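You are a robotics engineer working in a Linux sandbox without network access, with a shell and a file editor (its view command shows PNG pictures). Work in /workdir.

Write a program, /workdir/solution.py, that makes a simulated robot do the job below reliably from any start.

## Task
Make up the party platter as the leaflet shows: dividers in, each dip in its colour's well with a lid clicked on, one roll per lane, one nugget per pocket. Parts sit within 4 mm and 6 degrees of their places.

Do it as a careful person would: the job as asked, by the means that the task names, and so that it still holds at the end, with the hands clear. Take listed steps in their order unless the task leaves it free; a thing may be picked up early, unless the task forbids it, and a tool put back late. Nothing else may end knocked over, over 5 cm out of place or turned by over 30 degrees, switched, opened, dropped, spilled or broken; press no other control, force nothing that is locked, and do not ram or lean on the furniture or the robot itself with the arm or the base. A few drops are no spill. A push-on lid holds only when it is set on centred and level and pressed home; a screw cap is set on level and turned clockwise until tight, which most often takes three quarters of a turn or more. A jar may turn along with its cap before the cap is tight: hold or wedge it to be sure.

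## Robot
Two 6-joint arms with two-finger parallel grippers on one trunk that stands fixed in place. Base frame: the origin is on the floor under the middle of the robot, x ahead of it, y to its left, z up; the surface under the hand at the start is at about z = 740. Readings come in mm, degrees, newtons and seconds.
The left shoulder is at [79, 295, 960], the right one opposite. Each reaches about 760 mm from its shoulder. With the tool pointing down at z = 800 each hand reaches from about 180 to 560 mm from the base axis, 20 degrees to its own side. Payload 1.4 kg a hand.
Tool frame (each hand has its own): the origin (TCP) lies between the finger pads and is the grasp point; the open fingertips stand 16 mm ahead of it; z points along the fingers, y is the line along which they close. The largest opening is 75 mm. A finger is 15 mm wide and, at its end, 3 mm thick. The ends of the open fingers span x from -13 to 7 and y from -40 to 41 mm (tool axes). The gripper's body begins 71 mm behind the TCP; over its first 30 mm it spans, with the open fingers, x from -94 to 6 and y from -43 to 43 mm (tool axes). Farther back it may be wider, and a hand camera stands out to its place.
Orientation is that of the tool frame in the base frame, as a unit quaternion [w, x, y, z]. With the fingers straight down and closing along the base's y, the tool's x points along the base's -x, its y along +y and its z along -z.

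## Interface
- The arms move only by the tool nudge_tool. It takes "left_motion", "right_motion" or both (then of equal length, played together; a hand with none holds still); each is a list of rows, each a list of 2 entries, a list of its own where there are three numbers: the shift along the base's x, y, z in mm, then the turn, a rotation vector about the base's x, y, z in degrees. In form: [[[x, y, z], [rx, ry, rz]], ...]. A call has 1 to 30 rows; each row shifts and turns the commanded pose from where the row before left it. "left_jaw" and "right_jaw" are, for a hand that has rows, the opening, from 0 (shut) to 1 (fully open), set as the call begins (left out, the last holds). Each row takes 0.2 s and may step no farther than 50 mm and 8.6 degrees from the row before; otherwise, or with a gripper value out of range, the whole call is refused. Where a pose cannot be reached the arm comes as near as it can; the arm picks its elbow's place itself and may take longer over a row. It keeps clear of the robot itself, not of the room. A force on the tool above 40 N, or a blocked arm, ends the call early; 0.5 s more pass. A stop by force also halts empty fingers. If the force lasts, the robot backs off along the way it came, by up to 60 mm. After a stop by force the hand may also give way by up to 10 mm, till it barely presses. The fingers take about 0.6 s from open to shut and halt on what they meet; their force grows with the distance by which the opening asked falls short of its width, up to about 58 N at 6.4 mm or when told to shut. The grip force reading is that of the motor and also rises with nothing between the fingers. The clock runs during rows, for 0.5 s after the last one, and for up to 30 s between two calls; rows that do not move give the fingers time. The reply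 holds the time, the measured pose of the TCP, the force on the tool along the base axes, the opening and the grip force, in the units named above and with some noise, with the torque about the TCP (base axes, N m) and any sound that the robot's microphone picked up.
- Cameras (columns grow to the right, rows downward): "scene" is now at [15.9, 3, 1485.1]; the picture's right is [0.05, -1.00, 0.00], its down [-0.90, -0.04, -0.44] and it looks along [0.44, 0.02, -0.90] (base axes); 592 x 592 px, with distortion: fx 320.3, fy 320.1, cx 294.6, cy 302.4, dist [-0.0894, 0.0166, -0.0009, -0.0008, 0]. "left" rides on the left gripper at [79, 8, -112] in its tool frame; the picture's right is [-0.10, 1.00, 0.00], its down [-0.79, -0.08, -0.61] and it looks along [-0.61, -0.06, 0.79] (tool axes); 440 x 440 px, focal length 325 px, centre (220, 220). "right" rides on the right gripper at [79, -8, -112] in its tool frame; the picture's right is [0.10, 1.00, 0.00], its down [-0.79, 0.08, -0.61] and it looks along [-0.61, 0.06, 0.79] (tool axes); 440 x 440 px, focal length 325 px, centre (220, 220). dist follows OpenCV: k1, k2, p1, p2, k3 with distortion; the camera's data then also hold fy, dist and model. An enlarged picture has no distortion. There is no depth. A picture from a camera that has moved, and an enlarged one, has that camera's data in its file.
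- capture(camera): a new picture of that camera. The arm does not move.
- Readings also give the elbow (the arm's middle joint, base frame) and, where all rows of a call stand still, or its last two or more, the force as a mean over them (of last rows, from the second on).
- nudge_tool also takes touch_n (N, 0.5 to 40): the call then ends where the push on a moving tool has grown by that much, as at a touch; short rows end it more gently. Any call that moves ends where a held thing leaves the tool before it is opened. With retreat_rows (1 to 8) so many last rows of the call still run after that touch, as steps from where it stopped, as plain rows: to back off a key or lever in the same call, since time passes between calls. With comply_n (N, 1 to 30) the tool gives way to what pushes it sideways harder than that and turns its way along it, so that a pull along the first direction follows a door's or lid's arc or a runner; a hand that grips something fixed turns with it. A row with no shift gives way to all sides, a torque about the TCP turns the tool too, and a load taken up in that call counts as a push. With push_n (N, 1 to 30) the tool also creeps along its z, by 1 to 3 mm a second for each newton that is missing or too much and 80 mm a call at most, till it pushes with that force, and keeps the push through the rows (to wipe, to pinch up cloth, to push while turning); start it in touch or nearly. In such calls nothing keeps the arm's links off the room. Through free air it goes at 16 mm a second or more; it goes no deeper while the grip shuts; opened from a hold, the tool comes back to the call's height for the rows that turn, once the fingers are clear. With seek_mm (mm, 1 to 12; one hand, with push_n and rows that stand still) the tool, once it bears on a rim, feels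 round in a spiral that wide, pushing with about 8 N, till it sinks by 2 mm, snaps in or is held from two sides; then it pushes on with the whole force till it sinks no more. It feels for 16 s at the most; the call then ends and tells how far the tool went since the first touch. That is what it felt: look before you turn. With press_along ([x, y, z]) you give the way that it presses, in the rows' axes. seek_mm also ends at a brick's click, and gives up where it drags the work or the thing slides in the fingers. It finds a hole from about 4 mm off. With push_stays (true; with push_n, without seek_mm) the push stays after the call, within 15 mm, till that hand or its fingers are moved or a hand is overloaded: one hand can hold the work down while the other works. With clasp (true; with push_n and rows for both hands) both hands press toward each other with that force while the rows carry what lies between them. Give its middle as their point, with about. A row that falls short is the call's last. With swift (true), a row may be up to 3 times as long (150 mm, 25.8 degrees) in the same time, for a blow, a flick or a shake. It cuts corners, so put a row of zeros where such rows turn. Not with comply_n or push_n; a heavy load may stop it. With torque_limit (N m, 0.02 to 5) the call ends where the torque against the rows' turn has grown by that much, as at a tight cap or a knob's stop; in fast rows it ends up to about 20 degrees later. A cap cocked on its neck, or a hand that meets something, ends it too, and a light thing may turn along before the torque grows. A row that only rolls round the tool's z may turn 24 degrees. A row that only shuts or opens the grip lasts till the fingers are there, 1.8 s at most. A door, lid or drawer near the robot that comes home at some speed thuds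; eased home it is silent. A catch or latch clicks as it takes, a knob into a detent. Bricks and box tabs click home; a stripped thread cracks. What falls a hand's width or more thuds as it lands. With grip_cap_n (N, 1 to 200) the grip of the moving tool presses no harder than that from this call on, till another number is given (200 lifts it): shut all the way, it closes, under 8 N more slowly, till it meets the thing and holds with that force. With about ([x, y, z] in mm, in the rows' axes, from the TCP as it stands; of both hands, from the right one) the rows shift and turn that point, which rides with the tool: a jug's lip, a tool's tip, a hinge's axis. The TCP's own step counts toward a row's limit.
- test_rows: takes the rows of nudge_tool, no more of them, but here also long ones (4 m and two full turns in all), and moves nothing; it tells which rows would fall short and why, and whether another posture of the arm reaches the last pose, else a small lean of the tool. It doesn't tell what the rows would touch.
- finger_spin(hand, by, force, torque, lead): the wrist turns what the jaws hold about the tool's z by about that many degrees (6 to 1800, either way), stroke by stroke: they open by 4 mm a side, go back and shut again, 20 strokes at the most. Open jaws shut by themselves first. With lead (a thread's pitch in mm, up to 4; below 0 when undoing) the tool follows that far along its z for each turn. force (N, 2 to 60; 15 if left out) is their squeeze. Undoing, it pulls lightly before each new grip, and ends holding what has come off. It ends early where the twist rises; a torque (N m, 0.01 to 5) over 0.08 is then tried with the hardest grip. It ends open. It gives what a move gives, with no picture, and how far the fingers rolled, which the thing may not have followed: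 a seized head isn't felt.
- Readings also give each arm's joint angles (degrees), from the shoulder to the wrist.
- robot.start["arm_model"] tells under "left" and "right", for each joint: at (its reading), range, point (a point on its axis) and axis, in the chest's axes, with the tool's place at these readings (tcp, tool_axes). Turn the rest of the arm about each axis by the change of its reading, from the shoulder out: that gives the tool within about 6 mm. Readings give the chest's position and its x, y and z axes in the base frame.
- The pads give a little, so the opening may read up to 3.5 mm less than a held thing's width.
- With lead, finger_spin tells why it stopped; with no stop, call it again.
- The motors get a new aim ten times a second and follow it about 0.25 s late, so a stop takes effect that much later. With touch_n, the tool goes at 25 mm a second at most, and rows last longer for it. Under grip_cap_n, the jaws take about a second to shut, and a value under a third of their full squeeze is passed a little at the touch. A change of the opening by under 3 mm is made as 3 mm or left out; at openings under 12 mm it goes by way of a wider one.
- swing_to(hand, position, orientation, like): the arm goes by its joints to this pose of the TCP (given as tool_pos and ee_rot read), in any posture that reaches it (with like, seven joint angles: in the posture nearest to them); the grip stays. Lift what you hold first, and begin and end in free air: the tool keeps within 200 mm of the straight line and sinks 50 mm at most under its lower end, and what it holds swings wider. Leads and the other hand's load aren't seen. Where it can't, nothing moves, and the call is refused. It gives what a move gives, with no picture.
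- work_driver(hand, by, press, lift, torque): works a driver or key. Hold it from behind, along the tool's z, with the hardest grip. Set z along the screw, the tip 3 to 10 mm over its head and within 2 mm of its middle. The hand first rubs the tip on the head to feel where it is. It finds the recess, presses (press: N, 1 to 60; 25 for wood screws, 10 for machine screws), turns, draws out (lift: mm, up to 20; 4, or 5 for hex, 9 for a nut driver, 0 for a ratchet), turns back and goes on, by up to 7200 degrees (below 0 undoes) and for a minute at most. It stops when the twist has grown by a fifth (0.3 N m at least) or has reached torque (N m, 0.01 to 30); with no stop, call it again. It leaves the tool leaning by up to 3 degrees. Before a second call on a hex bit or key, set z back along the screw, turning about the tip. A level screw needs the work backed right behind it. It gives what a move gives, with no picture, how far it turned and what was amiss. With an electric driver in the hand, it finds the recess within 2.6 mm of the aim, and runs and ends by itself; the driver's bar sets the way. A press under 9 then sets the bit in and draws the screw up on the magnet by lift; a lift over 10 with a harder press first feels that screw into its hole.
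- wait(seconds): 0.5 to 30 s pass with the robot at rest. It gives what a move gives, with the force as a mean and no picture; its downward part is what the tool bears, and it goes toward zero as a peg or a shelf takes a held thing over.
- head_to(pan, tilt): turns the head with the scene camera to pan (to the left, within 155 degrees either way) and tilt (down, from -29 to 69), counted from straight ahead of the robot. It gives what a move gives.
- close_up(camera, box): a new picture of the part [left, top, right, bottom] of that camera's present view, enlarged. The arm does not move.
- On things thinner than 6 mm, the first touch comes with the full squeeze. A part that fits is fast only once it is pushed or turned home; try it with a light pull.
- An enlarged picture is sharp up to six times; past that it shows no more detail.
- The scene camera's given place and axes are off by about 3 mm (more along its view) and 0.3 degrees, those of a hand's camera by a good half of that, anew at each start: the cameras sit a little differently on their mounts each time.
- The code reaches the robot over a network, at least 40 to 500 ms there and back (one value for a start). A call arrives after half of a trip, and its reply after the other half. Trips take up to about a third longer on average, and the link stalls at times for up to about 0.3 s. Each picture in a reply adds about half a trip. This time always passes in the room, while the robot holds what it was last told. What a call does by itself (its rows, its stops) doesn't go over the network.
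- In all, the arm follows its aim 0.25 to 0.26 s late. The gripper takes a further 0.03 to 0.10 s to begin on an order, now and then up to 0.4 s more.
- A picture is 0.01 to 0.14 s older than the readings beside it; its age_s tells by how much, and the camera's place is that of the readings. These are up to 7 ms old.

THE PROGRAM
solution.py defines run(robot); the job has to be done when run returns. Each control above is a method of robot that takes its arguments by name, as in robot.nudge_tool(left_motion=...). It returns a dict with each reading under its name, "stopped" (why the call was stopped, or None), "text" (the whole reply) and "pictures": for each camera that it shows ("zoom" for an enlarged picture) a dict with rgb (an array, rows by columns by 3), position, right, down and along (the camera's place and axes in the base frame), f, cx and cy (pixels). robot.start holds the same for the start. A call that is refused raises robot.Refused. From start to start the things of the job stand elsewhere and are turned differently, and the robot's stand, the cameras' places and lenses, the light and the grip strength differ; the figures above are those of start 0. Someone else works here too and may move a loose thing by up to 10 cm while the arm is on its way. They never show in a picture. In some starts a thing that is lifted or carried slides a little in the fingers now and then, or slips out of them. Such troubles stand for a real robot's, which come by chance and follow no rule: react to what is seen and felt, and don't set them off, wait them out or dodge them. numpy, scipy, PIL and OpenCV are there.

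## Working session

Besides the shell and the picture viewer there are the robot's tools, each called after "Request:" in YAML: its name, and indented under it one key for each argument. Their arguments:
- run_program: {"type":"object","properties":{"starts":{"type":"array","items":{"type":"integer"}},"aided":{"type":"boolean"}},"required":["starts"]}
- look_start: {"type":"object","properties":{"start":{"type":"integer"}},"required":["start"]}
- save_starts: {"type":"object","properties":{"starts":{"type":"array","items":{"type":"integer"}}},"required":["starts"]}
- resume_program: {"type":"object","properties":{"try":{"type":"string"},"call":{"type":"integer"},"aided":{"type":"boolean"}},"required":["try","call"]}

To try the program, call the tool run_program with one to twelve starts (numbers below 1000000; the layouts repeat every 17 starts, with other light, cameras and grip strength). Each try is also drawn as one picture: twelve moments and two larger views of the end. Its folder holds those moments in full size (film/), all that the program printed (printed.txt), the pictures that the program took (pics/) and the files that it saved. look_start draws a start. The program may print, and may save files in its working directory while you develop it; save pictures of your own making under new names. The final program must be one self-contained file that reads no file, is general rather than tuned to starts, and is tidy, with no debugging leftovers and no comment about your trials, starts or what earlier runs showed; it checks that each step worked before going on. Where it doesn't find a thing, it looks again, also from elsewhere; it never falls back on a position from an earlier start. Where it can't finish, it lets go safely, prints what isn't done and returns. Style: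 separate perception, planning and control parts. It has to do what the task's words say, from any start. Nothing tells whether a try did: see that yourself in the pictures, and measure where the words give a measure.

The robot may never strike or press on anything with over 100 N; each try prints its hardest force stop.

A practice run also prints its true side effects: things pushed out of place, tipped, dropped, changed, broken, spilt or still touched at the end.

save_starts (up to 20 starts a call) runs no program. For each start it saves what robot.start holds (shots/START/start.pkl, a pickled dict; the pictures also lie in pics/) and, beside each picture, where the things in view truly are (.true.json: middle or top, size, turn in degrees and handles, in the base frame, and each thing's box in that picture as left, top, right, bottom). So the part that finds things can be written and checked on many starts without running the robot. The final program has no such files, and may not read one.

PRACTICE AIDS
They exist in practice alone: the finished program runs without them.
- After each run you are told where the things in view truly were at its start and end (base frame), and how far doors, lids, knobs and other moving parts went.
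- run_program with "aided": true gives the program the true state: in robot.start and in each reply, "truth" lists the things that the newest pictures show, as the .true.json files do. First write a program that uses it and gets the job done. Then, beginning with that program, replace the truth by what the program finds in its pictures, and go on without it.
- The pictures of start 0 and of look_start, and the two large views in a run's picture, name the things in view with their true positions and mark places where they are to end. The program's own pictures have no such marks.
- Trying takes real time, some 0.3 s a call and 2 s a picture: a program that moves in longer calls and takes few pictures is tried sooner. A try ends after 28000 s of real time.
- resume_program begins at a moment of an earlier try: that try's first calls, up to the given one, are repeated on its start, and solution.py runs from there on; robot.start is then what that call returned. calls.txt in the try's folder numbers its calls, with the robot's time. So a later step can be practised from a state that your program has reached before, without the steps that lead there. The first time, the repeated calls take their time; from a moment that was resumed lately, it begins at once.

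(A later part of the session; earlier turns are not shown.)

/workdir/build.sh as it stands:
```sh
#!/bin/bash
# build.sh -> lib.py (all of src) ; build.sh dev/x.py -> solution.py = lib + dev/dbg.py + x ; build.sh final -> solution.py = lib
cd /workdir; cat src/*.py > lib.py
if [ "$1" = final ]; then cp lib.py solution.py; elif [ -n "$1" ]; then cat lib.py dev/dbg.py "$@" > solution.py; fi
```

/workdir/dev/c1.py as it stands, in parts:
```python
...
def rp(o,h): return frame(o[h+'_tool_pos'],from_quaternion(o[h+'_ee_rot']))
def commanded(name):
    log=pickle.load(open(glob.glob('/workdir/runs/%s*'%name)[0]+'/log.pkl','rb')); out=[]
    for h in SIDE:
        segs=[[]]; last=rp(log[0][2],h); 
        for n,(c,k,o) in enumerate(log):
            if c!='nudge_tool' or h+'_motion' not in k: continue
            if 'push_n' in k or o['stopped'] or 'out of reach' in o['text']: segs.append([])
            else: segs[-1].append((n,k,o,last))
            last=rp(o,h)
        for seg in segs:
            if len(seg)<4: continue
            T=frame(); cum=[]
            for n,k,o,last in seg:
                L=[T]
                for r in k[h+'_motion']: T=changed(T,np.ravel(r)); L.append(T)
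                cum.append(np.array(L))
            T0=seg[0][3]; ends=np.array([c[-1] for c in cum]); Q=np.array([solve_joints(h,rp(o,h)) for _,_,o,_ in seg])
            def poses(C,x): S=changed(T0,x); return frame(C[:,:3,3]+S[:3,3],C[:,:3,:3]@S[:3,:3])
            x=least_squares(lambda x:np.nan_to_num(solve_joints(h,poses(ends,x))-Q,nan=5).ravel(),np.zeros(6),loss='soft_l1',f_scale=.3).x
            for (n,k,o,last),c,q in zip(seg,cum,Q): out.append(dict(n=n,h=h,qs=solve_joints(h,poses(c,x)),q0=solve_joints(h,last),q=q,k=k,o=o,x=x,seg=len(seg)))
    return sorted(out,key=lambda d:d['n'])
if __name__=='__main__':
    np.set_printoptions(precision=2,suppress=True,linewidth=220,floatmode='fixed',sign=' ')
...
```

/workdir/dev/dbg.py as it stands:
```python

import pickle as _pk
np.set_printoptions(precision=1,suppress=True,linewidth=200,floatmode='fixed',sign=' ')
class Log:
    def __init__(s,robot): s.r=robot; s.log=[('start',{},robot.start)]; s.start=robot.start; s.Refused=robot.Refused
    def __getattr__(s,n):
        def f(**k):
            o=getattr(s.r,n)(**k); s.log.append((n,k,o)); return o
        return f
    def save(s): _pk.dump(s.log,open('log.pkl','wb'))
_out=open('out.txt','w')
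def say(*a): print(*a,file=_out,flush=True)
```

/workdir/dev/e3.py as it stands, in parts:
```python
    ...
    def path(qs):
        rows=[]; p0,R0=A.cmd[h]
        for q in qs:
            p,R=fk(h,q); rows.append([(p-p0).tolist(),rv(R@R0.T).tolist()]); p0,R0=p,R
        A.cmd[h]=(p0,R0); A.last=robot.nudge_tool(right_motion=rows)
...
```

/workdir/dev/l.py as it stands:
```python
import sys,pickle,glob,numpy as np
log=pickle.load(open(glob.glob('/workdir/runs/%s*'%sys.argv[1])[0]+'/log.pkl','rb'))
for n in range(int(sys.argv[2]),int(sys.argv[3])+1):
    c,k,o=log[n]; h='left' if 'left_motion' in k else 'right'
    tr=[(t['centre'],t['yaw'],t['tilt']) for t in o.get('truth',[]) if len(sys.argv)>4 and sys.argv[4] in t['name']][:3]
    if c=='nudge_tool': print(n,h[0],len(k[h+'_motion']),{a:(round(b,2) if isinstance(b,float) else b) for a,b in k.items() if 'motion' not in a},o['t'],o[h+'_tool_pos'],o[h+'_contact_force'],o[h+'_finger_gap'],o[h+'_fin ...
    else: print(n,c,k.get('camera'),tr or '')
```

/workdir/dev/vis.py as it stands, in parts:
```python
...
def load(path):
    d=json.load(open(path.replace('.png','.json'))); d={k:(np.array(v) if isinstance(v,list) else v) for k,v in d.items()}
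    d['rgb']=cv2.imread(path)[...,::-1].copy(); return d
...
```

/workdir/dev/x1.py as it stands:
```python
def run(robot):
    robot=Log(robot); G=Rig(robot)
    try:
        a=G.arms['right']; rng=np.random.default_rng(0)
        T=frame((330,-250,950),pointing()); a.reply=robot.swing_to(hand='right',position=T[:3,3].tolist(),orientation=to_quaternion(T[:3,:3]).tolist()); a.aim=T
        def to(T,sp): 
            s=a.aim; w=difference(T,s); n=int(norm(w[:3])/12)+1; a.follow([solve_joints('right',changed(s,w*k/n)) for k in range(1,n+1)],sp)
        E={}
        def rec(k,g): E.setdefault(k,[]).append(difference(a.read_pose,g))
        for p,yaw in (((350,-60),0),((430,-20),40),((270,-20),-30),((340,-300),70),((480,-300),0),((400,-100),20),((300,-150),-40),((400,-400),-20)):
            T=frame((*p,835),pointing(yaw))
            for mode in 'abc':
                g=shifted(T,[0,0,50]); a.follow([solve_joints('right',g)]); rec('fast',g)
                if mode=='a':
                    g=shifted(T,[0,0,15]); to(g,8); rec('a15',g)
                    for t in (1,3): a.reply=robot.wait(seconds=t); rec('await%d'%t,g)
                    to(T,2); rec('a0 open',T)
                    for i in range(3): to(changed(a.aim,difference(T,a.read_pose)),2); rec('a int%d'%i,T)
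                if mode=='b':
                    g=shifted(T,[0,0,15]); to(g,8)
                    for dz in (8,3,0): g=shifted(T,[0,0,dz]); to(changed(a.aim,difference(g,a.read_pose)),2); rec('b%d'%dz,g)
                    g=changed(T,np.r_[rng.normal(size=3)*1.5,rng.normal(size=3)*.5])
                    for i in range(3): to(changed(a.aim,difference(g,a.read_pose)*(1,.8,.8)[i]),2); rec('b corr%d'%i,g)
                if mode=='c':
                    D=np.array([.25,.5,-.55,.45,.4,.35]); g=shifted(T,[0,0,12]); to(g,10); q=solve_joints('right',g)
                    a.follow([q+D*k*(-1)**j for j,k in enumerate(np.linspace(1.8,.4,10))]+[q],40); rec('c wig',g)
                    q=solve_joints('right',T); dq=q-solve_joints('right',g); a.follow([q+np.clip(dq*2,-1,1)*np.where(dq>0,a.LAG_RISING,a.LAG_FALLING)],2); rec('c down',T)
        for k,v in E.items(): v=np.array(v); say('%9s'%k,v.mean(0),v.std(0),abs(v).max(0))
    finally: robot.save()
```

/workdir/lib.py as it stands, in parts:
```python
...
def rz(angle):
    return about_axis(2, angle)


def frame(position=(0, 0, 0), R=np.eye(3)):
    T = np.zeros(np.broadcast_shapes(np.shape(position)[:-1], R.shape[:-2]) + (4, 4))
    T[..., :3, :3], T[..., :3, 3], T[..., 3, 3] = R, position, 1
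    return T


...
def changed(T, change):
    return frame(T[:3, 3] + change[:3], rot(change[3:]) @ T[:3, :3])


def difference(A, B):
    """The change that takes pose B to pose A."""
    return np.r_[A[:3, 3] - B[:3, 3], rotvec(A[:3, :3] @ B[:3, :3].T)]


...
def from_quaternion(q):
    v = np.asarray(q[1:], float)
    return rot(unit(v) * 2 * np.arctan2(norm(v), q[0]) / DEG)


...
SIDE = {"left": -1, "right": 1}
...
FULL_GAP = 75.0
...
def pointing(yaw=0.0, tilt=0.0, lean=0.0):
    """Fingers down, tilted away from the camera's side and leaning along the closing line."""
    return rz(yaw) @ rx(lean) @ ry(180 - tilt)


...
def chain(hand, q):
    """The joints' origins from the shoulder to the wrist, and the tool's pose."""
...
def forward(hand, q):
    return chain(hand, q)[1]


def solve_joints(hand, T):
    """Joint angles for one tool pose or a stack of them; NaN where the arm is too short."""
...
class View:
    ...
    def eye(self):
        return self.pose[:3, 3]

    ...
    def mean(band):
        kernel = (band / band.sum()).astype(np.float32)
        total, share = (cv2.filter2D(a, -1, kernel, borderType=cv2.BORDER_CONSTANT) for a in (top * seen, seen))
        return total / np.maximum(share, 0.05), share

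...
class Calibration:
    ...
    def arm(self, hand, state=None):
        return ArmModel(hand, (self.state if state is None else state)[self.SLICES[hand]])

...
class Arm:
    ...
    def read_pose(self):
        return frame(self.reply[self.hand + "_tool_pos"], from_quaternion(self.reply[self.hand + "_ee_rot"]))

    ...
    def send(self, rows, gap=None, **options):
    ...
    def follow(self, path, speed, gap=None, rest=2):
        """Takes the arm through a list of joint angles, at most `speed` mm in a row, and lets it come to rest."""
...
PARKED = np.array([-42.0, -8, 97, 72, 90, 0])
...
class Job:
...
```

```bash
cd /workdir && grep -h real runs/01[4-7]*/out.txt; python3 dev/l.py 017_start7 294 303 | cut -c1-200; ls dev; cat dev/e2[0-9].py 2>/dev/null | tail -40
```

```text
real 1117 s
real 733 s
real 1970 s
294 l 5 {} 688.5 [382.5, -46.0, 805.0] [-0.9, 1.4, -1.0] 0.0 44.1   
295 l 5 {} 690.3 [381.6, -44.4, 802.4] [-0.7, -0.2, 1.1] 0.0 44.6   
296 l 4 {} 691.9 [379.2, -44.6, 799.4] [-0.3, 0.2, 0.1] 0.0 44.2   
297 l 10 {'push_n': 12, 'press_along': [0, 0, -1]} 694.7 [382.2, -46.3, 795.0] [-4.2, 3.7, 10.6] 0.0 44.3   
298 l 10 {'push_n': 22, 'press_along': [0, 0, -1]} 697.5 [382.1, -46.9, 792.3] [-4.0, 2.8, 19.7] 0.0 44.4 snap  
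299 l 10 {} 700.2 [383.1, -46.2, 795.1] [-4.1, 3.5, 5.3] 0.0 44.6   
300 l 9 {} 704.9 [379.2, -42.1, 801.8] [0.2, -1.2, -1.1] 0.0 44.7   
301 l 30 {'left_jaw': 0.57} 711.8 [400.0, 188.4, 810.6] [4.6, -1.3, -1.1] 42.9 0.1   
302 l 30 {'left_jaw': 0.57} 718.5 [357.3, 322.1, 825.3] [1.2, 0.8, -0.5] 42.9 0.2   
303 l 13 {'left_jaw': 0.57} 721.9 [347.3, 349.7, 828.1] [1.6, 0.9, -0.5] 42.9 0.0   
a1.py
a2.py
a3.py
a4.py
a5.py
a6.py
a7.py
a8.py
c1.py
data.py
dbg.py
ds.py
e1.py
e2.py
e20.py
e3.py
e4.py
ed.py
kin.py
l.py
mk.py
mont.py
p1.py
p2.py
r.py
t1.py
t10.py
t11.py
t2.py
t3.py
t4.py
t5.py
t6.py
t7.py
t8.py
t9.py
trace.py
trk.py
v1.py
v2.py
vis.py
w.py
x0.py
x1.py
x2.py
x3.py

def run(robot):
    robot=Log(robot); job=Job(robot); job.get_ready(); arm=job.arms['left']; H=job.hands
    nug=max(job.table.parts_of(NUGGET),key=lambda p:p.centre[0])
    def series(tag,n=8):
        for k in range(n):
            v=job.cameras.capture('left'); m=(v.layer(crust)>0.5)&(v.covered==0)
            c,l,s,cen=cv2.connectedComponentsWithStats(m.astype(np.uint8)); u=v.project(nug.centre)
            ok=[i for i in range(1,c) if s[i,4]>800]; i=min(ok,key=lambda i:norm(cen[i]-u)) if ok else 0
            say(tag,k,(cen[i]-u)/v.scale(nug.centre),solve_joints('left',v.stated@inverse(camera_mount('left'))))
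        for k in range(4):
            arm.reply=robot.wait(seconds=0.5); say('  wait',arm.reply['t'],arm.joints,arm.reply['left_contact_force'])
    for q in ([-1.6,70.9,26.9,68.3,98.1,79.5],[-4.2,66.8,35.4,64.9,89.9,92.1]):
        H.go(arm,np.array(q),52); say(arm.reply['t'],arm.joints,arm.reply['left_contact_force']); series('a')
        series('b',2)
        H.park(arm)
    robot.save()
```

```bash
cd /workdir && cat > dev/e21.py <<'EOF'

def run(robot):
    np.set_printoptions(precision=2)
    robot=Log(robot); job=Job(robot); arm=job.arms['left']
    job.arms['right'].follow(np.linspace(job.arms['right'].joints, PARKED, 12)[1:], 35, FULL_GAP)
    o=robot.test_rows(left_motion=[[[0,0,1],[0,0,0]]]); say(list(o.keys()),o['text'])
    def series(tag,n=9):
        ref=arm.read_pose; q=arm.joints; t=arm.reply['t']; say(tag,'t',t,arm.read_pose[:3,3],q,arm.reply['left_contact_force'])
        for k in range(n):
            arm.reply=robot.wait(seconds=0.5); say('   %.1f'%(arm.reply['t']-t),difference(arm.read_pose,ref)[:3],arm.joints-q,arm.reply['left_contact_force'])
    for P in (frame([562,56,830],pointing(0,-20)),frame([400,60,830],pointing(0,0))):
        arm.follow(np.linspace(arm.joints,solve_joints('left',P),12)[1:],25,40,0); series('arrive')
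        for d in ([0,0,-12],[0,0,-4],[0,0,-4],[3,0,0],[-3,0,0],[0,0,20]):
            arm.send([[(np.array(d)/2).tolist(),[0,0,0]]]*2); series(str(d),7)
    robot.save()
EOF
./build.sh dev/e21.py
```

```text
(no output)
```

Request:
run_program:
  starts: [7]

```text
start 7: the program crashed; ended at 4 s after 2 calls; force stops 0; side effects: none; picture: runs/018_start7/film.png
truly, at the start (base frame, mm): party platter middle [463.0, -53.0, 755.0], turned -91.0 degrees; platter divider middle [445.0, -443.0, 767.0], turned -90.0 degrees; platter divider middle [445.0, -489.0, 767.0], turned -90.0 degrees; golden spring roll middle [293.0, 340.0, 760.0], turned -88.0 degrees; golden spring roll middle [351.0, 346.0, 760.0], turned -93.0 degrees; golden spring roll middle [409.0, 339.0, 760.0], turned -90.0 degrees; golden spring roll middle [467.0, 345.0, 760.0], turned -94.0 degrees; golden spring roll middle [539.0, 376.0, 760.0], turned 96.0 degrees; golden nugget middle [292.0, 209.0, 759.0], turned -86.0 degrees; golden nugget middle [350.0, 217.0, 759.0], turned -97.0 degrees; golden nugget middle [408.0, 208.0, 759.0], turned 91.0 degrees; golden nugget middle [468.0, 201.0, 759.0], turned 89.0 degrees; golden nugget middle [524.0, 207.0, 759.0], turned 85.0 degrees; golden nugget middle [598.0, 230.0, 759.0], turned 11.0 degrees; chilli dip cup middle [435.0, -289.0, 764.0], turned -90.0 degrees; mustard dip cup middle [613.0, -379.0, 764.0], turned 40.0 degrees
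truly, at the end (base frame, mm): party platter middle [463.0, -53.0, 755.0], turned -91.0 degrees; platter divider middle [445.0, -443.0, 767.0], turned -90.0 degrees; platter divider middle [445.0, -489.0, 767.0], turned -90.0 degrees; golden spring roll middle [293.0, 340.0, 760.0], turned -88.0 degrees; golden spring roll middle [351.0, 346.0, 760.0], turned -93.0 degrees; golden spring roll middle [409.0, 339.0, 760.0], turned -90.0 degrees; golden spring roll middle [467.0, 345.0, 760.0], turned -94.0 degrees; golden spring roll middle [539.0, 376.0, 760.0], turned 96.0 degrees; golden nugget middle [292.0, 209.0, 759.0], turned -86.0 degrees; golden nugget middle [350.0, 217.0, 759.0], turned -97.0 degrees; golden nugget middle [408.0, 208.0, 759.0], turned 91.0 degrees; golden nugget middle [468.0, 201.0, 759.0], turned 89.0 degrees; golden nugget middle [524.0, 207.0, 759.0], turned 85.0 degrees; golden nugget middle [598.0, 230.0, 759.0], turned 11.0 degrees; chilli dip cup middle [435.0, -289.0, 764.0], turned -90.0 degrees; mustard dip cup middle [613.0, -379.0, 764.0], turned 40.0 degrees
Traceback (most recent call last):
  File "solution.py", line 2041, in run
    arm.follow(np.linspace(arm.joints,solve_joints('left',P),12)[1:],25,40,0); series('arrive')
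    ~~~~~~~~~~^^^^^^^^^^^^^^^^^^^^^^^^^^^^^^^^^^^^^^^^^^^^^^^^^^^^^^^^^^^^^^^
  File "solution.py", line 1585, in follow
    raise Setback(f"the {self.hand} arm does not reach")
<run_path>.Setback: the left arm does not reach
```

```bash
cd /workdir && cat runs/018_start7/out.txt | cut -c1-300; python3 - <<'EOF'
import pickle
log=pickle.load(open('runs/017_start7/log.pkl','rb'))
print(log[320][2]['left_joint angles'],log[303][2]['left_joint angles'],log[320][2]['text'])
EOF
```

```text
['stopped', 'text', 'every row is in reach', 'pictures'] every row is in reach
[15.8, 59.6, 0.0, 56.1, 54.0, 70.5, 108.3] [-28.8, 24.1, 0.0, 119.3, 43.2, 69.2, 60.1] t: 758.1
left_tool_pos: [560.1, 59.3, 830.2]
left_ee_rot: [0.108, 0.698, -0.69, 0.157]
left_contact_force: [-3.3, 0.4, -1.2]
left_mean force: [-4.47, 1.21, -0.41]
left_ft_torque: [-0.05, -0.04, -0.05]
left_finger_gap: 25.0
left_finger_force: 3.1
left_joint angles: [15.8, 59.6, 0.0, 56.1, 54.0, 70.5, 108.3]
left_elbow: [297.9, 232.0, 1092.9]
right_tool_pos: [255.3, -474.3, 1045.8]
right_ee_rot: [0.152, 0.355, 0.921, -0.061]
right_contact_force: [1.4, 0.1, -0.3]
right_mean force: [0.53, -0.27, 0.08]
right_ft_torque: [-0.02, 0.02, 0.0]
right_finger_gap: 65.9
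right_finger_force: 0.1
right_joint angles: [-41.6, -8.1, 0.0, 96.6, 72.7, 90.4, 0.4]
right_elbow: [46.8, -288.2, 1221.1]
left joints allow a turn about the tool's z of: [40.0, 0.0]
chest position: [0.0, 0.0, 960.0]
chest axes: [[1.0, 0.0, 0.0], [0.0, 1.0, 0.0], [0.0, 0.0, 1.0]]
head pan, tilt: [-4.4, 60.2]
```

```bash
cd /workdir && sed -i "s/for P in (frame(\[562,56,830\],pointing(0,-20)),frame(\[400,60,830\],pointing(0,0))):/for Q in ([15.8,59.6,56.1,54,70.5,108.3],[-28.8,24.1,119.3,43.2,69.2,60.1]):/; s/solve_joints('left',P),12)/np.array(Q)*[-1,1,1,1,1,1]*0+JQ(Q),12)/" dev/e21.py && python3 - <<'EOF'
import sys; sys.path[:0]=['dev']
from w import *
log=pickle.load(open('runs/017_start7/log.pkl','rb'))
for n in (320,303):
    o=log[n][2]; print(solve_joints('left',frame(o['left_tool_pos'],from_quaternion(o['left_ee_rot']))))
EOF
```

```text
[  15.8   59.7   56.1   54.0   70.5  108.3]
[-28.8  24.1 119.3  43.1  69.1  60.1]
```

```bash
cd /workdir && sed -i "s/np.array(Q)\*\[-1,1,1,1,1,1\]\*0+JQ(Q)/np.array(Q)/; /test_rows/d" dev/e21.py && ./build.sh dev/e21.py
```

```text
(no output)
```

Request:
run_program:
  starts: [7]

```text
start 7: the program ran to its end; ended at 159 s after 117 calls; force stops 0; side effects: none; picture: runs/019_start7/film.png
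truly, at the start (base frame, mm): party platter middle [463.0, -53.0, 755.0], turned -91.0 degrees; platter divider middle [445.0, -443.0, 767.0], turned -90.0 degrees; platter divider middle [445.0, -489.0, 767.0], turned -90.0 degrees; golden spring roll middle [293.0, 340.0, 760.0], turned -88.0 degrees; golden spring roll middle [351.0, 346.0, 760.0], turned -93.0 degrees; golden spring roll middle [409.0, 339.0, 760.0], turned -90.0 degrees; golden spring roll middle [467.0, 345.0, 760.0], turned -94.0 degrees; golden spring roll middle [539.0, 376.0, 760.0], turned 96.0 degrees; golden nugget middle [292.0, 209.0, 759.0], turned -86.0 degrees; golden nugget middle [350.0, 217.0, 759.0], turned -97.0 degrees; golden nugget middle [408.0, 208.0, 759.0], turned 91.0 degrees; golden nugget middle [468.0, 201.0, 759.0], turned 89.0 degrees; golden nugget middle [524.0, 207.0, 759.0], turned 85.0 degrees; golden nugget middle [598.0, 230.0, 759.0], turned 11.0 degrees; chilli dip cup middle [435.0, -289.0, 764.0], turned -90.0 degrees; mustard dip cup middle [613.0, -379.0, 764.0], turned 40.0 degrees
truly, at the end (base frame, mm): party platter middle [463.0, -53.0, 755.0], turned -91.0 degrees; platter divider middle [445.0, -443.0, 767.0], turned -90.0 degrees; platter divider middle [445.0, -489.0, 767.0], turned -90.0 degrees; golden spring roll middle [293.0, 340.0, 760.0], turned -88.0 degrees; golden spring roll middle [351.0, 346.0, 760.0], turned -93.0 degrees; golden spring roll middle [409.0, 339.0, 760.0], turned -90.0 degrees; golden spring roll middle [467.0, 345.0, 760.0], turned -94.0 degrees; golden spring roll middle [539.0, 376.0, 760.0], turned 96.0 degrees; golden spring roll middle [626.0, 333.0, 758.0], turned 151.0 degrees; golden nugget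 middle [292.0, 209.0, 759.0], turned -86.0 degrees; golden nugget middle [350.0, 217.0, 759.0], turned -97.0 degrees; golden nugget middle [408.0, 208.0, 759.0], turned 91.0 degrees; golden nugget middle [468.0, 201.0, 759.0], turned 89.0 degrees; golden nugget middle [524.0, 207.0, 759.0], turned 85.0 degrees; golden nugget middle [598.0, 230.0, 759.0], turned 11.0 degrees; chilli dip cup middle [435.0, -289.0, 764.0], turned -90.0 degrees
```

```bash
cd /workdir && cut -c1-150 runs/019_start7/out.txt
```

```text
arrive t 9.4 [ 559.30   60.30  831.00] [  15.81   59.38   56.37   54.08   70.61  108.13] [-12.2, 2.9, 0.6]
   1.3 [ 0.10 -0.10  0.50] [-0.01 -0.07  0.07 -0.09 -0.07 -0.07] [-3.3, 0.2, -0.4]
   2.6 [ 0.10 -0.10  0.50] [-0.01 -0.07  0.07 -0.09 -0.07 -0.07] [-2.1, 1.0, 0.4]
   3.9 [ 0.20 -0.10  0.50] [-0.02 -0.04  0.01 -0.06 -0.08 -0.08] [-2.6, -0.4, 0.7]
   5.2 [ 0.20  0.00  0.50] [-0.03 -0.05  0.03 -0.07 -0.08 -0.09] [-2.6, 0.7, 0.3]
   6.5 [ 0.20  0.00  0.50] [-0.03 -0.05  0.03 -0.07 -0.08 -0.09] [-2.5, 0.7, -0.4]
   7.7 [ 0.30  0.00  0.50] [-0.03 -0.02 -0.03 -0.04 -0.08 -0.09] [-2.7, 0.3, 0.1]
   9.0 [ 0.30  0.00  0.50] [-0.03 -0.02 -0.03 -0.04 -0.08 -0.09] [-2.3, 0.4, -0.6]
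   10.2 [ 0.40  0.00  0.50] [-0.03  0.01 -0.09 -0.01 -0.08 -0.09] [-2.1, 0.3, 0.4]
   11.5 [ 0.40  0.10  0.50] [-0.05  0.00 -0.08 -0.01 -0.08 -0.11] [-3.1, 0.1, 0.6]
[0, 0, -12] t 22.1 [ 562.00   59.90  821.90] [  15.76   60.30   56.84   52.19   70.58  108.09] [-0.2, -1.0, 1.2]
   1.2 [ 0.00  0.00  0.10] [ 0.00 -0.01 -0.01  0.02  0.00  0.00] [0.3, -0.2, 2.1]
   2.5 [-0.10  0.00  0.00] [ 0.00 -0.03  0.06 -0.03  0.00  0.00] [-0.5, -0.3, 1.4]
   3.8 [-0.10  0.00  0.00] [ 0.00 -0.03  0.06 -0.03  0.00  0.00] [-0.3, 0.4, 1.0]
   5.1 [-0.10  0.10 -0.10] [-0.01 -0.03  0.08 -0.05 -0.00 -0.01] [-0.4, 0.9, -0.3]
   6.3 [-0.10  0.10 -0.20] [-0.01 -0.02  0.09 -0.06 -0.00 -0.01] [-0.2, -0.2, 1.6]
   7.6 [-0.10  0.10 -0.20] [-0.02  0.17 -0.29  0.29 -0.05 -0.05] [0.4, -1.0, 0.9]
   9.0 [-0.20  0.10 -0.30] [-0.02  0.14 -0.23  0.25 -0.05 -0.04] [-0.6, 0.2, -0.1]
[0, 0, -4] t 32.2 [ 562.20   60.00  818.70] [  15.75   60.56   57.07   51.69   70.60  108.16] [-0.7, 0.1, 0.4]
   1.3 [ 0.00  0.00  0.10] [ 0.00 -0.01 -0.01  0.02  0.00  0.00] [-0.8, 0.5, 0.3]
   2.6 [ 0.00  0.00  0.00] [ 0.00  0.00  0.00  0.00  0.00  0.00] [-0.3, 0.4, 0.2]
   3.8 [-0.10  0.00  0.00] [ 0.00 -0.03  0.06 -0.03  0.00  0.00] [-1.1, -0.8, 1.1]
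   5.1 [-0.10  0.10 -0.10] [-0.01 -0.03  0.08 -0.05 -0.00 -0.01] [0.3, 0.4, -0.1]
   6.3 [-0.10  0.10 -0.10] [-0.03  0.19 -0.35  0.34 -0.08 -0.14] [0.5, -0.2, 1.9]
   7.6 [-0.10  0.10 -0.20] [-0.03  0.20 -0.35  0.33 -0.08 -0.14] [0.2, 0.5, 1.2]
   8.9 [-0.10  0.10 -0.20] [-0.03  0.20 -0.35  0.33 -0.08 -0.14] [0.5, 0.3, 1.6]
[0, 0, -4] t 42.2 [ 562.80   59.80  814.20] [  15.75   61.10   57.07   51.14   70.60  108.16] [-4.5, 1.3, 0.5]
   1.3 [ 0.00  0.10  0.00] [-0.03  0.21 -0.42  0.39 -0.08 -0.14] [-0.6, 1.4, -0.3]
   2.6 [-0.10  0.10 -0.10] [-0.03  0.19 -0.36  0.34 -0.08 -0.14] [-0.6, 0.9, 0.4]
   3.8 [-0.10  0.10 -0.10] [-0.03  0.19 -0.36  0.34 -0.08 -0.14] [-1.1, -0.2, 1.1]
   5.1 [-0.10  0.10 -0.20] [-0.03  0.20 -0.35  0.33 -0.08 -0.14] [-1.0, 0.1, 0.8]
   6.4 [-0.10  0.10 -0.20] [-0.03  0.20 -0.35  0.33 -0.08 -0.14] [-1.5, 0.7, 0.8]
   7.6 [-0.10  0.20 -0.30] [-0.04  0.20 -0.33  0.31 -0.08 -0.15] [-0.5, 0.6, 0.8]
   8.9 [-0.10  0.20 -0.30] [-0.04  0.20 -0.33  0.31 -0.08 -0.15] [-1.8, 0.1, 0.7]
[3, 0, 0] t 52.3 [ 565.20   59.50  811.40] [  15.70   62.22   55.54   51.71   70.53  108.17] [-5.5, 0.8, -0.1]
   1.2 [ 0.10  0.10  0.20] [-0.01  0.01 -0.06  0.06 -0.00 -0.01] [-3.2, 0.5, 0.3]
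   2.5 [ 0.10  0.10  0.30] [-0.01  0.00 -0.07  0.08 -0.00 -0.01] [-3.6, 0.9, 0.0]
   3.7 [ 0.10  0.10  0.30] [-0.01  0.00 -0.07  0.08 -0.00 -0.01] [-3.2, 1.7, 0.6]
   5.0 [ 0.20  0.10  0.30] [-0.02  0.03 -0.13  0.11 -0.00 -0.02] [-2.4, 0.4, 0.0]
   6.3 [ 0.20  0.10  0.30] [-0.02  0.03 -0.13  0.11 -0.00 -0.02] [-3.2, 0.9, 0.6]
   7.6 [ 0.20  0.10  0.30] [-0.02  0.03 -0.13  0.11 -0.00 -0.02] [-2.8, -0.3, -0.7]
   8.8 [ 0.30  0.10  0.30] [-0.02  0.06 -0.19  0.14 -0.00 -0.02] [-3.0, 0.3, 0.6]
[-3, 0, 0] t 62.3 [ 561.20   60.30  805.30] [  15.74   62.30   56.63   51.32   70.57  108.16] [3.1, -0.5, 0.3]
   1.3 [-0.10  0.00 -0.10] [ 0.00 -0.02  0.07 -0.05  0.00  0.00] [2.3, -0.2, -1.2]
   2.8 [-0.10  0.00 -0.10] [ 0.00 -0.02  0.07 -0.05  0.00  0.00] [2.6, -0.8, -0.9]
   4.0 [-0.10  0.00 -0.10] [ 0.00 -0.02  0.07 -0.05  0.00  0.00] [1.6, -0.5, 0.1]
   5.3 [-0.10  0.00 -0.10] [ 0.00 -0.02  0.07 -0.05  0.00  0.00] [1.6, -1.4, -0.7]
   6.6 [-0.10  0.00  0.00] [ 0.00 -0.03  0.06 -0.03  0.00  0.00] [2.3, -0.4, -0.9]
   7.8 [-0.10  0.00  0.00] [ 0.00 -0.03  0.06 -0.03  0.00  0.00] [1.6, -0.1, 0.5]
   9.1 [-0.10  0.00  0.00] [ 0.00 -0.03  0.06 -0.03  0.00  0.00] [2.9, 0.6, 0.1]
[0, 0, 20] t 72.6 [ 560.70   60.60  822.70] [  15.71   60.98   55.12   54.32   70.52  108.10] [-1.6, 0.8, -0.7]
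   1.3 [ 0.00  0.00  0.00] [-0.01 -0.19  0.40 -0.35 -0.04  0.19] [0.0, 0.0, -0.7]
   2.5 [ 0.00  0.00  0.10] [ 0.00 -0.01 -0.01  0.02  0.00  0.00] [0.3, 1.4, -1.5]
   3.8 [ 0.10  0.00  0.20] [-0.00  0.02 -0.08  0.06 -0.00 -0.00] [0.5, 0.0, -0.8]
   5.0 [ 0.10  0.00  0.30] [-0.00  0.01 -0.09  0.08 -0.00 -0.00] [-0.2, -0.2, -0.5]
   6.3 [ 0.20  0.00  0.40] [-0.01  0.03 -0.16  0.13 -0.00 -0.01] [0.9, -0.5, -0.4]
   7.6 [ 0.20  0.00  0.50] [-0.01  0.03 -0.17  0.14 -0.00 -0.01] [1.5, -0.7, -1.9]
   8.9 [ 0.20  0.10  0.70] [-0.02  0.01 -0.18  0.18 -0.00 -0.02] [0.4, 0.1, -1.0]
arrive t 86.9 [ 346.80  349.10  833.70] [-29.00  23.15 119.37  43.86  68.61  59.88] [3.4, 3.8, -1.3]
   1.2 [-0.50  0.50 -0.20] [-0.09 -0.06  0.10 -0.03  0.12  0.16] [2.0, 1.4, 0.4]
   2.5 [-0.60  0.50 -0.20] [-0.10 -0.08  0.13 -0.03  0.12  0.15] [1.8, 0.6, 0.8]
   3.7 [-0.60  0.50 -0.20] [-0.10 -0.08  0.13 -0.03  0.12  0.15] [0.8, 0.8, 0.1]
   5.0 [-0.60  0.50 -0.20] [-0.10 -0.08  0.13 -0.03  0.12  0.15] [0.9, 0.4, -0.8]
   6.3 [-0.60  0.50 -0.20] [-0.10 -0.08  0.13 -0.03  0.12  0.15] [1.0, 0.4, -0.3]
   7.6 [-0.60  0.50 -0.20] [-0.10 -0.08  0.13 -0.03  0.12  0.15] [2.2, 0.9, 0.1]
   8.8 [-0.70  0.50 -0.20] [-0.11 -0.09  0.15 -0.04  0.12  0.14] [0.9, 0.6, -0.2]
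   10.1 [-0.70  0.50 -0.20] [-0.11 -0.09  0.15 -0.04  0.12  0.14] [1.6, 0.6, -0.5]
   11.3 [-0.70  0.50 -0.20] [-0.11 -0.09  0.15 -0.04  0.12  0.14] [0.8, 0.4, -0.5]
[0, 0, -12] t 99.4 [ 346.80  350.40  824.90] [-29.20  24.04 120.44  41.35  68.67  59.87] [0.3, 0.1, 1.0]
   1.3 [-0.10 -0.20  0.10] [ 0.02 -0.05  0.05 -0.01 -0.00  0.02] [0.5, -0.7, 1.0]
   2.5 [-0.10 -0.20  0.10] [ 0.02 -0.05  0.05 -0.01 -0.00  0.02] [-0.5, 0.3, 0.0]
   3.8 [-0.10 -0.20  0.10] [ 0.02 -0.05  0.05 -0.01 -0.00  0.02] [1.1, 0.1, 0.7]
   5.1 [-0.20 -0.30  0.00] [ 0.02  0.04 -0.02  0.09 -0.03 -0.00] [0.9, -0.4, 1.0]
   6.4 [-0.20 -0.30  0.00] [ 0.02  0.04 -0.02  0.09 -0.03 -0.00] [-0.1, -0.3, 0.6]
   7.6 [-0.20 -0.30  0.00] [ 0.02  0.04 -0.02  0.09 -0.03 -0.00] [-0.4, -0.3, 0.4]
   8.9 [-0.20 -0.30  0.00] [ 0.02  0.04 -0.02  0.09 -0.03 -0.00] [1.5, -0.3, 1.5]
[0, 0, -4] t 109.5 [ 346.20  349.40  821.20] [-29.05  24.63 120.65  40.78  68.72  59.81] [-1.3, -0.1, 1.3]
   1.2 [-0.10  0.00  0.10] [-0.01 -0.03  0.02  0.02  0.00 -0.01] [0.1, -0.2, 1.0]
   2.5 [-0.10  0.00  0.10] [-0.01 -0.03  0.02  0.02  0.00 -0.01] [-0.9, -0.1, 0.1]
   3.8 [-0.10  0.00  0.00] [-0.01 -0.01  0.02 -0.00  0.00 -0.01] [-0.4, -0.2, 0.6]
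   5.0 [-0.10  0.00  0.00] [-0.01 -0.01  0.02 -0.00  0.00 -0.01] [-0.3, -0.3, -0.4]
   6.3 [-0.10  0.00  0.00] [-0.01 -0.01  0.02 -0.00  0.00 -0.01] [-0.5, 0.1, 0.6]
   7.6 [-0.10  0.00  0.00] [-0.01 -0.01  0.02 -0.00  0.00 -0.01] [-0.1, -0.5, 1.2]
   8.8 [-0.10  0.00  0.00] [-0.01 -0.01  0.02 -0.00  0.00 -0.01] [-1.0, -0.1, 0.8]
[0, 0, -4] t 119.5 [ 347.40  350.50  817.50] [-29.16  25.24 120.77  39.79  68.67  59.91] [0.1, -0.1, 0.6]
   1.3 [-0.10 -0.10  0.00] [ 0.01 -0.02  0.04 -0.02 -0.00  0.01] [-0.6, -0.5, 0.3]
   2.6 [-0.10 -0.10  0.00] [ 0.01 -0.02  0.04 -0.02 -0.00  0.01] [0.3, 0.5, 0.0]
   3.8 [-0.10 -0.10  0.00] [ 0.01 -0.02  0.04 -0.02 -0.00  0.01] [0.4, 0.5, 1.0]
   5.1 [-0.20 -0.10 -0.10] [-0.00 -0.02  0.07 -0.04  0.00 -0.00] [1.1, 0.0, 0.5]
   6.4 [-0.20 -0.10 -0.10] [-0.00 -0.02  0.07 -0.04  0.00 -0.00] [-0.2, 0.3, 0.3]
   7.7 [-0.20 -0.10 -0.10] [-0.00 -0.02  0.07 -0.04  0.00 -0.00] [-0.2, -0.9, -0.1]
   8.9 [-0.30 -0.20 -0.10] [ 0.01 -0.05  0.10 -0.06 -0.00  0.01] [0.6, 0.7, 0.6]
[3, 0, 0] t 129.6 [ 347.30  349.40  816.20] [-29.00  25.55 120.76  39.70  68.61  59.86] [-1.1, -0.7, 0.5]
   1.3 [ 0.00  0.00  0.10] [ 0.00 -0.02 -0.01  0.02  0.00  0.00] [-0.5, -0.4, 0.7]
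   2.5 [ 0.10  0.00  0.10] [ 0.01 -0.00 -0.03  0.03 -0.00  0.01] [-1.2, -0.3, 0.4]
   3.8 [ 0.10  0.00  0.10] [ 0.01 -0.00 -0.03  0.03 -0.00  0.01] [-1.3, -0.9, 0.8]
   5.1 [ 0.10  0.00  0.10] [ 0.01 -0.00 -0.03  0.03 -0.00  0.01] [-1.3, -0.1, 1.3]
   6.3 [ 0.20  0.00  0.10] [ 0.02  0.01 -0.05  0.03 -0.00  0.02] [-1.1, -0.6, 1.0]
   7.6 [ 0.20  0.00  0.10] [ 0.02  0.01 -0.05  0.03 -0.00  0.02] [-1.5, -1.0, 1.1]
   8.8 [ 0.20  0.00  0.10] [ 0.02  0.01 -0.05  0.03 -0.00  0.02] [-0.8, -0.6, 0.6]
[-3, 0, 0] t 139.6 [ 346.50  349.90  815.80] [-29.15  25.55 120.88  39.64  68.62  59.70] [0.7, -0.3, 1.7]
   1.3 [ 0.00 -0.30  0.10] [ 0.05 -0.04  0.04 -0.01 -0.01  0.05] [0.2, -0.2, -0.3]
   2.5 [ 0.00 -0.30  0.10] [ 0.05 -0.04  0.04 -0.01 -0.01  0.05] [0.2, 0.7, -0.3]
   3.8 [ 0.00 -0.30  0.10] [ 0.05 -0.04  0.04 -0.01 -0.01  0.05] [0.3, 0.7, -0.2]
   5.1 [ 0.00 -0.30  0.10] [ 0.05 -0.04  0.04 -0.01 -0.01  0.05] [0.0, 0.4, -0.2]
   6.4 [ 0.00 -0.30  0.00] [ 0.05 -0.03  0.05 -0.04 -0.01  0.05] [0.4, 1.0, 0.9]
   7.7 [-0.10 -0.30  0.00] [ 0.04 -0.04  0.07 -0.04 -0.00  0.04] [0.4, 0.6, -0.5]
   9.0 [-0.10 -0.40  0.00] [ 0.06 -0.05  0.08 -0.05 -0.01  0.06] [0.6, -0.6, 0.1]
[0, 0, 20] t 149.7 [ 344.80  348.90  834.10] [-29.16  22.74 119.88  43.79  68.62  59.88] [-3.1, -2.8, 0.0]
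   1.3 [ 0.50 -0.30  0.20] [ 0.11  0.03 -0.11  0.05  0.01  0.03] [-0.4, 0.4, -1.4]
   2.6 [ 0.50 -0.30  0.20] [ 0.11  0.03 -0.11  0.05  0.01  0.03] [-0.4, -0.2, -2.2]
   3.9 [ 0.60 -0.40  0.40] [ 0.13  0.00 -0.13  0.09  0.00  0.06] [0.0, -0.1, -1.6]
   5.1 [ 0.60 -0.30  0.50] [ 0.13 -0.10 -0.05 -0.01  0.03  0.08] [0.5, -0.6, -0.9]
   6.4 [ 0.60 -0.30  0.50] [ 0.13 -0.10 -0.05 -0.01  0.03  0.08] [0.4, 0.4, -1.1]
   7.6 [ 0.70 -0.30  0.50] [ 0.14 -0.09 -0.07 -0.01  0.03  0.09] [-0.6, -0.6, -0.8]
   8.9 [ 0.70 -0.30  0.50] [ 0.14 -0.09 -0.07 -0.01  0.03  0.09] [0.7, 0.0, -0.6]
```

```bash
cd /workdir/dev && cat > c2.py <<'EOF'
from c1 import *
np.set_printoptions(precision=3,suppress=True,linewidth=220,floatmode='fixed',sign=' ')
for name in ('017_start7','017_start8'):
    log=pickle.load(open(glob.glob('/workdir/runs/%s*'%name)[0]+'/log.pkl','rb'))
    for h in SIDE:
        R=[]
        for c,k,o in log:
            if c=='nudge_tool' and h+'_motion' in k:
                q=np.delete(o[h+'_joint angles'],2); R.append(np.r_[difference(rp(o,h),forward(h,q)),o['chest position']])
        R=np.array(R); print(name,h,len(R),R.mean(0),R.std(0))
print(log[0][2]['arm_model'])
EOF
python3 c2.py | cut -c1-1500
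```

```text
017_start7 left 109 [  0.035   0.012  -0.072   0.006  -0.007   0.001  -0.004   0.001 960.000] [ 0.232  0.243  0.272  0.060  0.059  0.061  0.038  0.010  0.000]
017_start7 right 239 [  0.017  -0.009  -0.044   0.003  -0.005   0.001  -0.006   0.000 960.000] [ 0.238  0.279  0.279  0.056  0.064  0.054  0.040  0.000  0.000]
017_start8 left 924 [  0.009   0.009  -0.038   0.001  -0.002   0.001   0.080  -0.114 959.997] [ 0.237  0.247  0.241  0.059  0.063  0.061  0.073  0.191  0.028]
017_start8 right 426 [  0.004  -0.001  -0.053  -0.001   0.002  -0.002   0.099  -0.100 960.000] [ 0.260  0.260  0.286  0.060  0.064  0.061  0.013  0.005  0.000]
{'left': {'at': [11.63, 7.43, 0.0, 90.54, 81.68, 90.24, 11.7], 'range': [[-148.0, 173.0], [-88.0, 118.0], [0.0, 0.0], [2.0, 175.0], [-88.0, 88.0], [2.0, 178.0], [-118.0, 118.0]], 'point': [[60.0, 300.0, -40.9], [79.6, 295.9, 0.0], [79.6, 295.9, 0.0], [113.0, 289.1, 261.8], [358.8, 238.5, 287.2], [398.0, 230.5, 213.5], [359.5, 238.5, 177.9]], 'axis': [[0.0, 0.0, -1.0], [0.2015, 0.9795, 0.0], [0.0, 0.0, 0.0], [0.2015, 0.9795, 0.0], [0.2015, 0.9795, 0.0], [0.9795, -0.2015, 0.006], [-0.0067, -0.0028, 1.0]], 'slides': [False, False, False, False, False, False, False], 'tcp': [316.4, 238.8, 46.6], 'tool_axes': [[-1.0, -0.0013, -0.0067], [-0.0013, 1.0, 0.0028], [0.0067, 0.0028, -1.0]]}, 'right': {'at': [46.27, 21.53, 0.0, 84.2, 74.14, 89.78, 46.14], 'range': [[-148.0, 173.0], [-88.0, 118.0], [0.0, 0.0], [2.0, 175.0], [-88.0, 88.0], [2.0, 178.0], [-118.0, 118.0]], 'point': [[60.0, -300.0, -40.9], [73.8, -285.5, 0.0], [73.8, -285.5, 0.0], [140.8, -215.5, 245.6], [315.0, -33.4, 236.9], [342.5, -4.7, 163.0], [315.1, -33.1, 127.6]], 'axis': [[0.0, 0.0, 1.0], [-0.7226, 0.6913, 0.0], [0.0, 0.0, 0.0], [-0.7226, 0.6913, 0.0], [-0.7226, 0.6913, 0.0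], [-0.6913, -0.7226, -0.0024], [-0.0011, 0.0044, -1.0]], 'slides': [False, False, False, False, False, False, False], 'tcp': [271.0, -32.6, -3.3], 'tool_axes': [[-1.0, -0.0023, 0.0011], [-0.0023, 1.0, 0.0044], [-0.0011, 0.0044, -1.0]]}}
```

```bash
cd /workdir/dev && cat > c3.py <<'EOF'
from r import *
import glob
from scipy.optimize import least_squares
np.set_printoptions(precision=2,suppress=True,linewidth=220,floatmode='fixed',sign=' ')
def jr(o,h):
    q=np.delete(o[h+'_joint angles'],2); P=forward(h,q+np.vstack([np.zeros(6),np.eye(6)*.1]))[:,:3,3]; J=(P[1:]-P[0]).T/.1
    return q+J.T@np.linalg.solve(J@J.T+2*np.eye(3),o[h+'_tool_pos']-P[0])
def torque(h,q):
    pts,tool=chain(h,q); ax=rz(SIDE[h]*q[0])[:,0]; w=pts[-1]+tool[:3,:3]@[5,0,55]
    m=[(pts[0]+pts[1])/2,(pts[1]+pts[2])/2,(pts[2]+pts[3])/2,w]; ms=[1.4,1.0,.8,1.0]
    return np.array([sum(mm*((p-pts[j])@ax) for p,mm in zip(m[j:],ms[j:]))*9.81e-3 for j in range(3)])
def commanded(name):
    log=pickle.load(open(glob.glob('/workdir/runs/%s*'%name)[0]+'/log.pkl','rb')); out=[]
    for h in SIDE:
        segs=[[]]; last=jr(log[0][2],h)
        for n,(c,k,o) in enumerate(log):
            if c=='swing_to' and k['hand']==h: segs.append([]); last=jr(o,h)
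            if c!='nudge_tool' or h+'_motion' not in k: continue
            if 'push_n' in k or o['stopped'] or 'out of reach' in o['text']: segs.append([])
            else: segs[-1].append((n,k,o,last))
            last=jr(o,h)
        for seg in segs:
            if len(seg)<12: continue
            T=frame(); cum=[]
            for n,k,o,last in seg:
                L=[T]
                for r in k[h+'_motion']: T=changed(T,np.ravel(r)); L.append(T)
                cum.append(np.array(L))
            T0=forward(h,seg[0][3]); ends=np.array([c[-1] for c in cum]); Q=np.array([jr(o,h) for _,_,o,_ in seg])
            def poses(C,x): S=changed(T0,x); return frame(C[:,:3,3]+S[:3,3],C[:,:3,:3]@S[:3,:3])
            x=least_squares(lambda x:np.nan_to_num(solve_joints(h,poses(ends,x))-Q,nan=5).ravel(),np.zeros(6),loss='soft_l1',f_scale=.3).x
            for (n,k,o,last),c,q in zip(seg,cum,Q): out.append(dict(n=n,h=h,qs=solve_joints(h,poses(c,x)),q0=last,q=q,k=k,o=o,x=x,seg=id(seg),name=name))
    return sorted(out,key=lambda d:d['n'])
if __name__=='__main__':
    for d in commanded(sys.argv[1]):
        if int(sys.argv[2])<=d['n']<=int(sys.argv[3]):
            print(d['n'],len(d['qs'])-1,'dcmd',d['qs'][-1]-d['qs'][0],'dq',d['q']-d['q0'],'e',d['qs'][-1]-d['q'],int(d['q'][2])); x=d['x']; t=torque(d['h'],d['q'])
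    print(x,t)
EOF
python3 c3.py 017_start7 305 344
```

```text
305 7 dcmd [-0.75  5.46 -0.10 -3.99 -1.53 -1.10] dq [-0.71  4.97  0.03 -4.16 -1.70 -0.51] e [-0.37 -0.06  0.14  0.07 -0.20 -0.24] 119
306 5 dcmd [-0.05  0.91  0.34 -1.15  0.12 -0.14] dq [-0.12  0.99  0.47 -1.47  0.04 -0.19] e [-0.30 -0.13  0.00  0.39 -0.13 -0.20] 119
307 5 dcmd [ 0.31  0.58 -0.77 -0.29  0.00 -0.01] dq [ 0.04  0.40 -0.48  0.01 -0.02  0.00] e [-0.03  0.05 -0.28  0.09 -0.11 -0.20] 119
308 5 dcmd [ 0.19  0.45  0.82 -0.75  0.30  0.57] dq [ 0.09  0.40  0.59 -0.55  0.17  0.09] e [ 0.07  0.09 -0.06 -0.11  0.03  0.27] 119
309 5 dcmd [-0.00  0.31 -0.82 -0.35 -0.38  0.04] dq [ 0.09  0.49 -0.88 -0.28 -0.10  0.30] e [-0.02 -0.09 -0.00 -0.18 -0.26  0.02] 119
310 5 dcmd [-0.36 -2.65  0.86  2.31 -0.00 -0.81] dq [-0.19 -2.13  0.80  1.66  0.02 -0.60] e [-0.19 -0.61  0.06  0.47 -0.28 -0.19] 119
311 6 dcmd [ 0.30  1.57 -0.89 -0.91  0.23  0.67] dq [ 0.13  0.67 -0.33 -0.60  0.02  0.50] e [-0.02  0.29 -0.50  0.17 -0.07 -0.02] 119
312 4 dcmd [-0.01  0.80  0.09 -0.63 -0.02 -0.64] dq [ 0.06  0.82 -0.29 -0.60 -0.02 -0.40] e [-0.10  0.27 -0.13  0.14 -0.07 -0.27] 119
313 5 dcmd [-0.12  0.24  0.81 -0.32  0.05  0.60] dq [-0.10  0.42  0.49 -0.22  0.11  0.40] e [-0.12  0.09  0.19  0.04 -0.13 -0.07] 119
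314 5 dcmd [ 0.16  0.99 -0.06 -1.42 -0.21 -0.58] dq [ 0.08  1.04  0.29 -1.57 -0.21 -0.50] e [-0.04  0.04 -0.16  0.20 -0.14 -0.15] 119
315 5 dcmd [ 0.01  0.79 -0.81 -0.60  0.00  0.74] dq [-0.01  0.94 -0.91 -0.52 -0.08  0.30] e [-0.02 -0.10 -0.06  0.12 -0.05  0.30] 119
316 6 dcmd [ 0.18  0.56  1.05 -0.81  0.58  0.06] dq [ 0.07  0.68  0.69 -0.69  0.21  0.20] e [ 0.08 -0.21  0.29  0.01  0.32  0.16] 119
317 4 dcmd [ 0.07  0.58  0.01 -1.08  0.01  0.06] dq [ 0.12  0.22  0.16 -0.97  0.20 -0.01] e [ 0.04  0.14  0.15 -0.10  0.13  0.22] 119
318 6 dcmd [ 0.00  0.00  0.00  0.00  0.00  0.00] dq [ 0.03 -0.02  0.18 -0.40  0.08  0.20] e [ 0.00  0.16 -0.04  0.30  0.06  0.01] 120
319 12 dcmd [-0.70 -9.61 -1.84 10.94  0.05 -0.80] dq [-0.46 -8.83 -1.49 10.86  0.10 -0.39] e [-0.24 -0.62 -0.39  0.38  0.01 -0.39] 118
320 25 dcmd [ 45.72  35.83 -62.60   9.67   2.38  49.58] dq [ 45.51  34.48 -62.50  10.32   2.50  48.80] e [-0.02  0.73 -0.49 -0.27 -0.11  0.39] 56
322 9 dcmd [ 1.09  4.12 -2.14 -1.41  3.38  0.84] dq [ 0.77  4.92 -2.61 -1.57  2.99  0.69] e [ 0.30 -0.07 -0.02 -0.11  0.28  0.54] 53
323 5 dcmd [ 0.28  0.03  0.77 -0.01  0.28  0.02] dq [ 0.42 -0.04  1.11 -0.22  0.53  0.21] e [ 0.15  0.01 -0.36  0.10  0.03  0.35] 54
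324 6 dcmd [-0.36  0.41 -1.21 -0.32 -0.48 -0.46] dq [-0.15  0.53 -1.72 -0.09 -0.13 -0.00] e [-0.06 -0.11  0.16 -0.13 -0.31 -0.11] 52
325 8 dcmd [ 0.00  0.10  1.58 -0.52 -0.12 -0.14] dq [-0.00  0.18  1.49 -0.45 -0.28  0.01] e [-0.05 -0.19  0.25 -0.20 -0.15 -0.26] 54
326 5 dcmd [-0.02 -0.03 -0.76 -0.34  0.40 -0.26] dq [-0.07  0.06 -0.17 -0.45  0.18 -0.31] e [ 0.00 -0.28 -0.34 -0.08  0.06 -0.21] 54
327 4 dcmd [ 0.18  0.37  0.12 -0.54  0.09  0.51] dq [ 0.17  0.05 -0.31 -0.23  0.22  0.01] e [ 0.02  0.04  0.09 -0.39 -0.07  0.30] 53
328 14 dcmd [ 0.02 -5.05 -0.86  6.02 -0.17  0.29] dq [-0.00 -3.86 -0.92  5.70 -0.11  0.40] e [ 0.04 -1.16  0.15 -0.07 -0.13  0.18] 52
330 8 dcmd [ 0.51  2.73  1.31 -3.52  1.12  1.16] dq [ 0.42  1.32  1.80 -3.71  0.90  1.10] e [ 0.13  0.25 -0.35  0.11  0.09  0.25] 54
331 8 dcmd [-0.11  1.57 -1.60 -0.12  0.10  0.14] dq [-0.02  1.54 -1.43  0.05  0.11  0.29] e [ 0.04  0.28 -0.51 -0.05  0.08  0.09] 53
332 6 dcmd [-0.12  0.53  0.47 -0.37  0.03 -0.56] dq [-0.04  1.07 -0.30 -0.18 -0.02 -0.30] e [-0.04 -0.26  0.26 -0.24  0.13 -0.16] 53
333 5 dcmd [-0.02 -0.85  0.48 -0.34  0.06  0.40] dq [-0.10 -0.87  1.96 -1.26  0.14  0.31] e [ 0.04 -0.24 -1.23  0.68  0.05 -0.07] 54
334 8 dcmd [ 0.17  1.32 -2.13  1.15 -0.01 -0.30] dq [ 0.21  1.25 -3.60  2.03  0.19 -0.41] e [-0.00 -0.17  0.24 -0.20 -0.14  0.03] 51
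335 7 dcmd [-0.11 -2.47  2.67 -0.56 -0.40  0.58] dq [-0.21 -1.97  3.33 -0.79 -0.19  0.50] e [ 0.09 -0.67 -0.42  0.02 -0.35  0.11] 54
336 7 dcmd [ 0.13  1.27 -1.57 -0.06 -0.12 -0.55] dq [ 0.09  0.48 -2.22  0.39 -0.50 -0.60] e [ 0.13  0.11  0.22 -0.43  0.03  0.17] 52
337 10 dcmd [-0.03  0.59  1.57 -0.79  0.66  0.43] dq [ 0.04  0.58  2.27 -1.52  0.59  0.40] e [ 0.05  0.12 -0.49  0.30  0.11  0.20] 54
338 8 dcmd [-0.15  0.26 -1.87  1.06 -0.58 -0.39] dq [-0.10  0.25 -1.99  1.29 -0.19 -0.10] e [ 0.01  0.13 -0.37  0.07 -0.29 -0.09] 52
339 6 dcmd [ 0.07 -0.02  1.39 -1.21  0.11 -0.02] dq [ 0.05 -0.01  1.55 -1.34 -0.02 -0.01] e [ 0.04  0.11 -0.53  0.20 -0.16 -0.10] 54
340 6 dcmd [-0.00  0.59 -1.32  0.11  0.26  0.04] dq [-0.06  0.67 -1.64  0.37  0.11  0.01] e [ 0.09  0.04 -0.21 -0.05 -0.01 -0.06] 52
341 8 dcmd [ 0.01  0.19  1.54 -0.92 -0.33 -0.09] dq [ 0.06  0.17  1.88 -1.11 -0.12 -0.00] e [ 0.05  0.06 -0.55  0.14 -0.22 -0.15] 54
342 7 dcmd [-0.01  0.60 -1.84  0.67  0.28 -0.03] dq [-0.04  0.87 -2.67  1.19  0.12 -0.30] e [ 0.07 -0.21  0.28 -0.39 -0.06  0.11] 51
343 3 dcmd [ 0.00  0.00  0.00  0.00  0.00  0.00] dq [ 0.01  0.05 -0.33  0.49 -0.01  0.00] e [ 0.06 -0.26  0.62 -0.88 -0.05  0.11] 51
344 16 dcmd [ 0.13 -5.77 -1.69  6.85  0.02  0.14] dq [-0.01 -5.89 -0.10  5.30 -0.20  0.00] e [ 0.21 -0.14 -0.98  0.68  0.17  0.24] 51
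[ -3.74   1.30 -55.36  -0.42   2.15  -0.22] [ 13.83   5.90   0.27]
```

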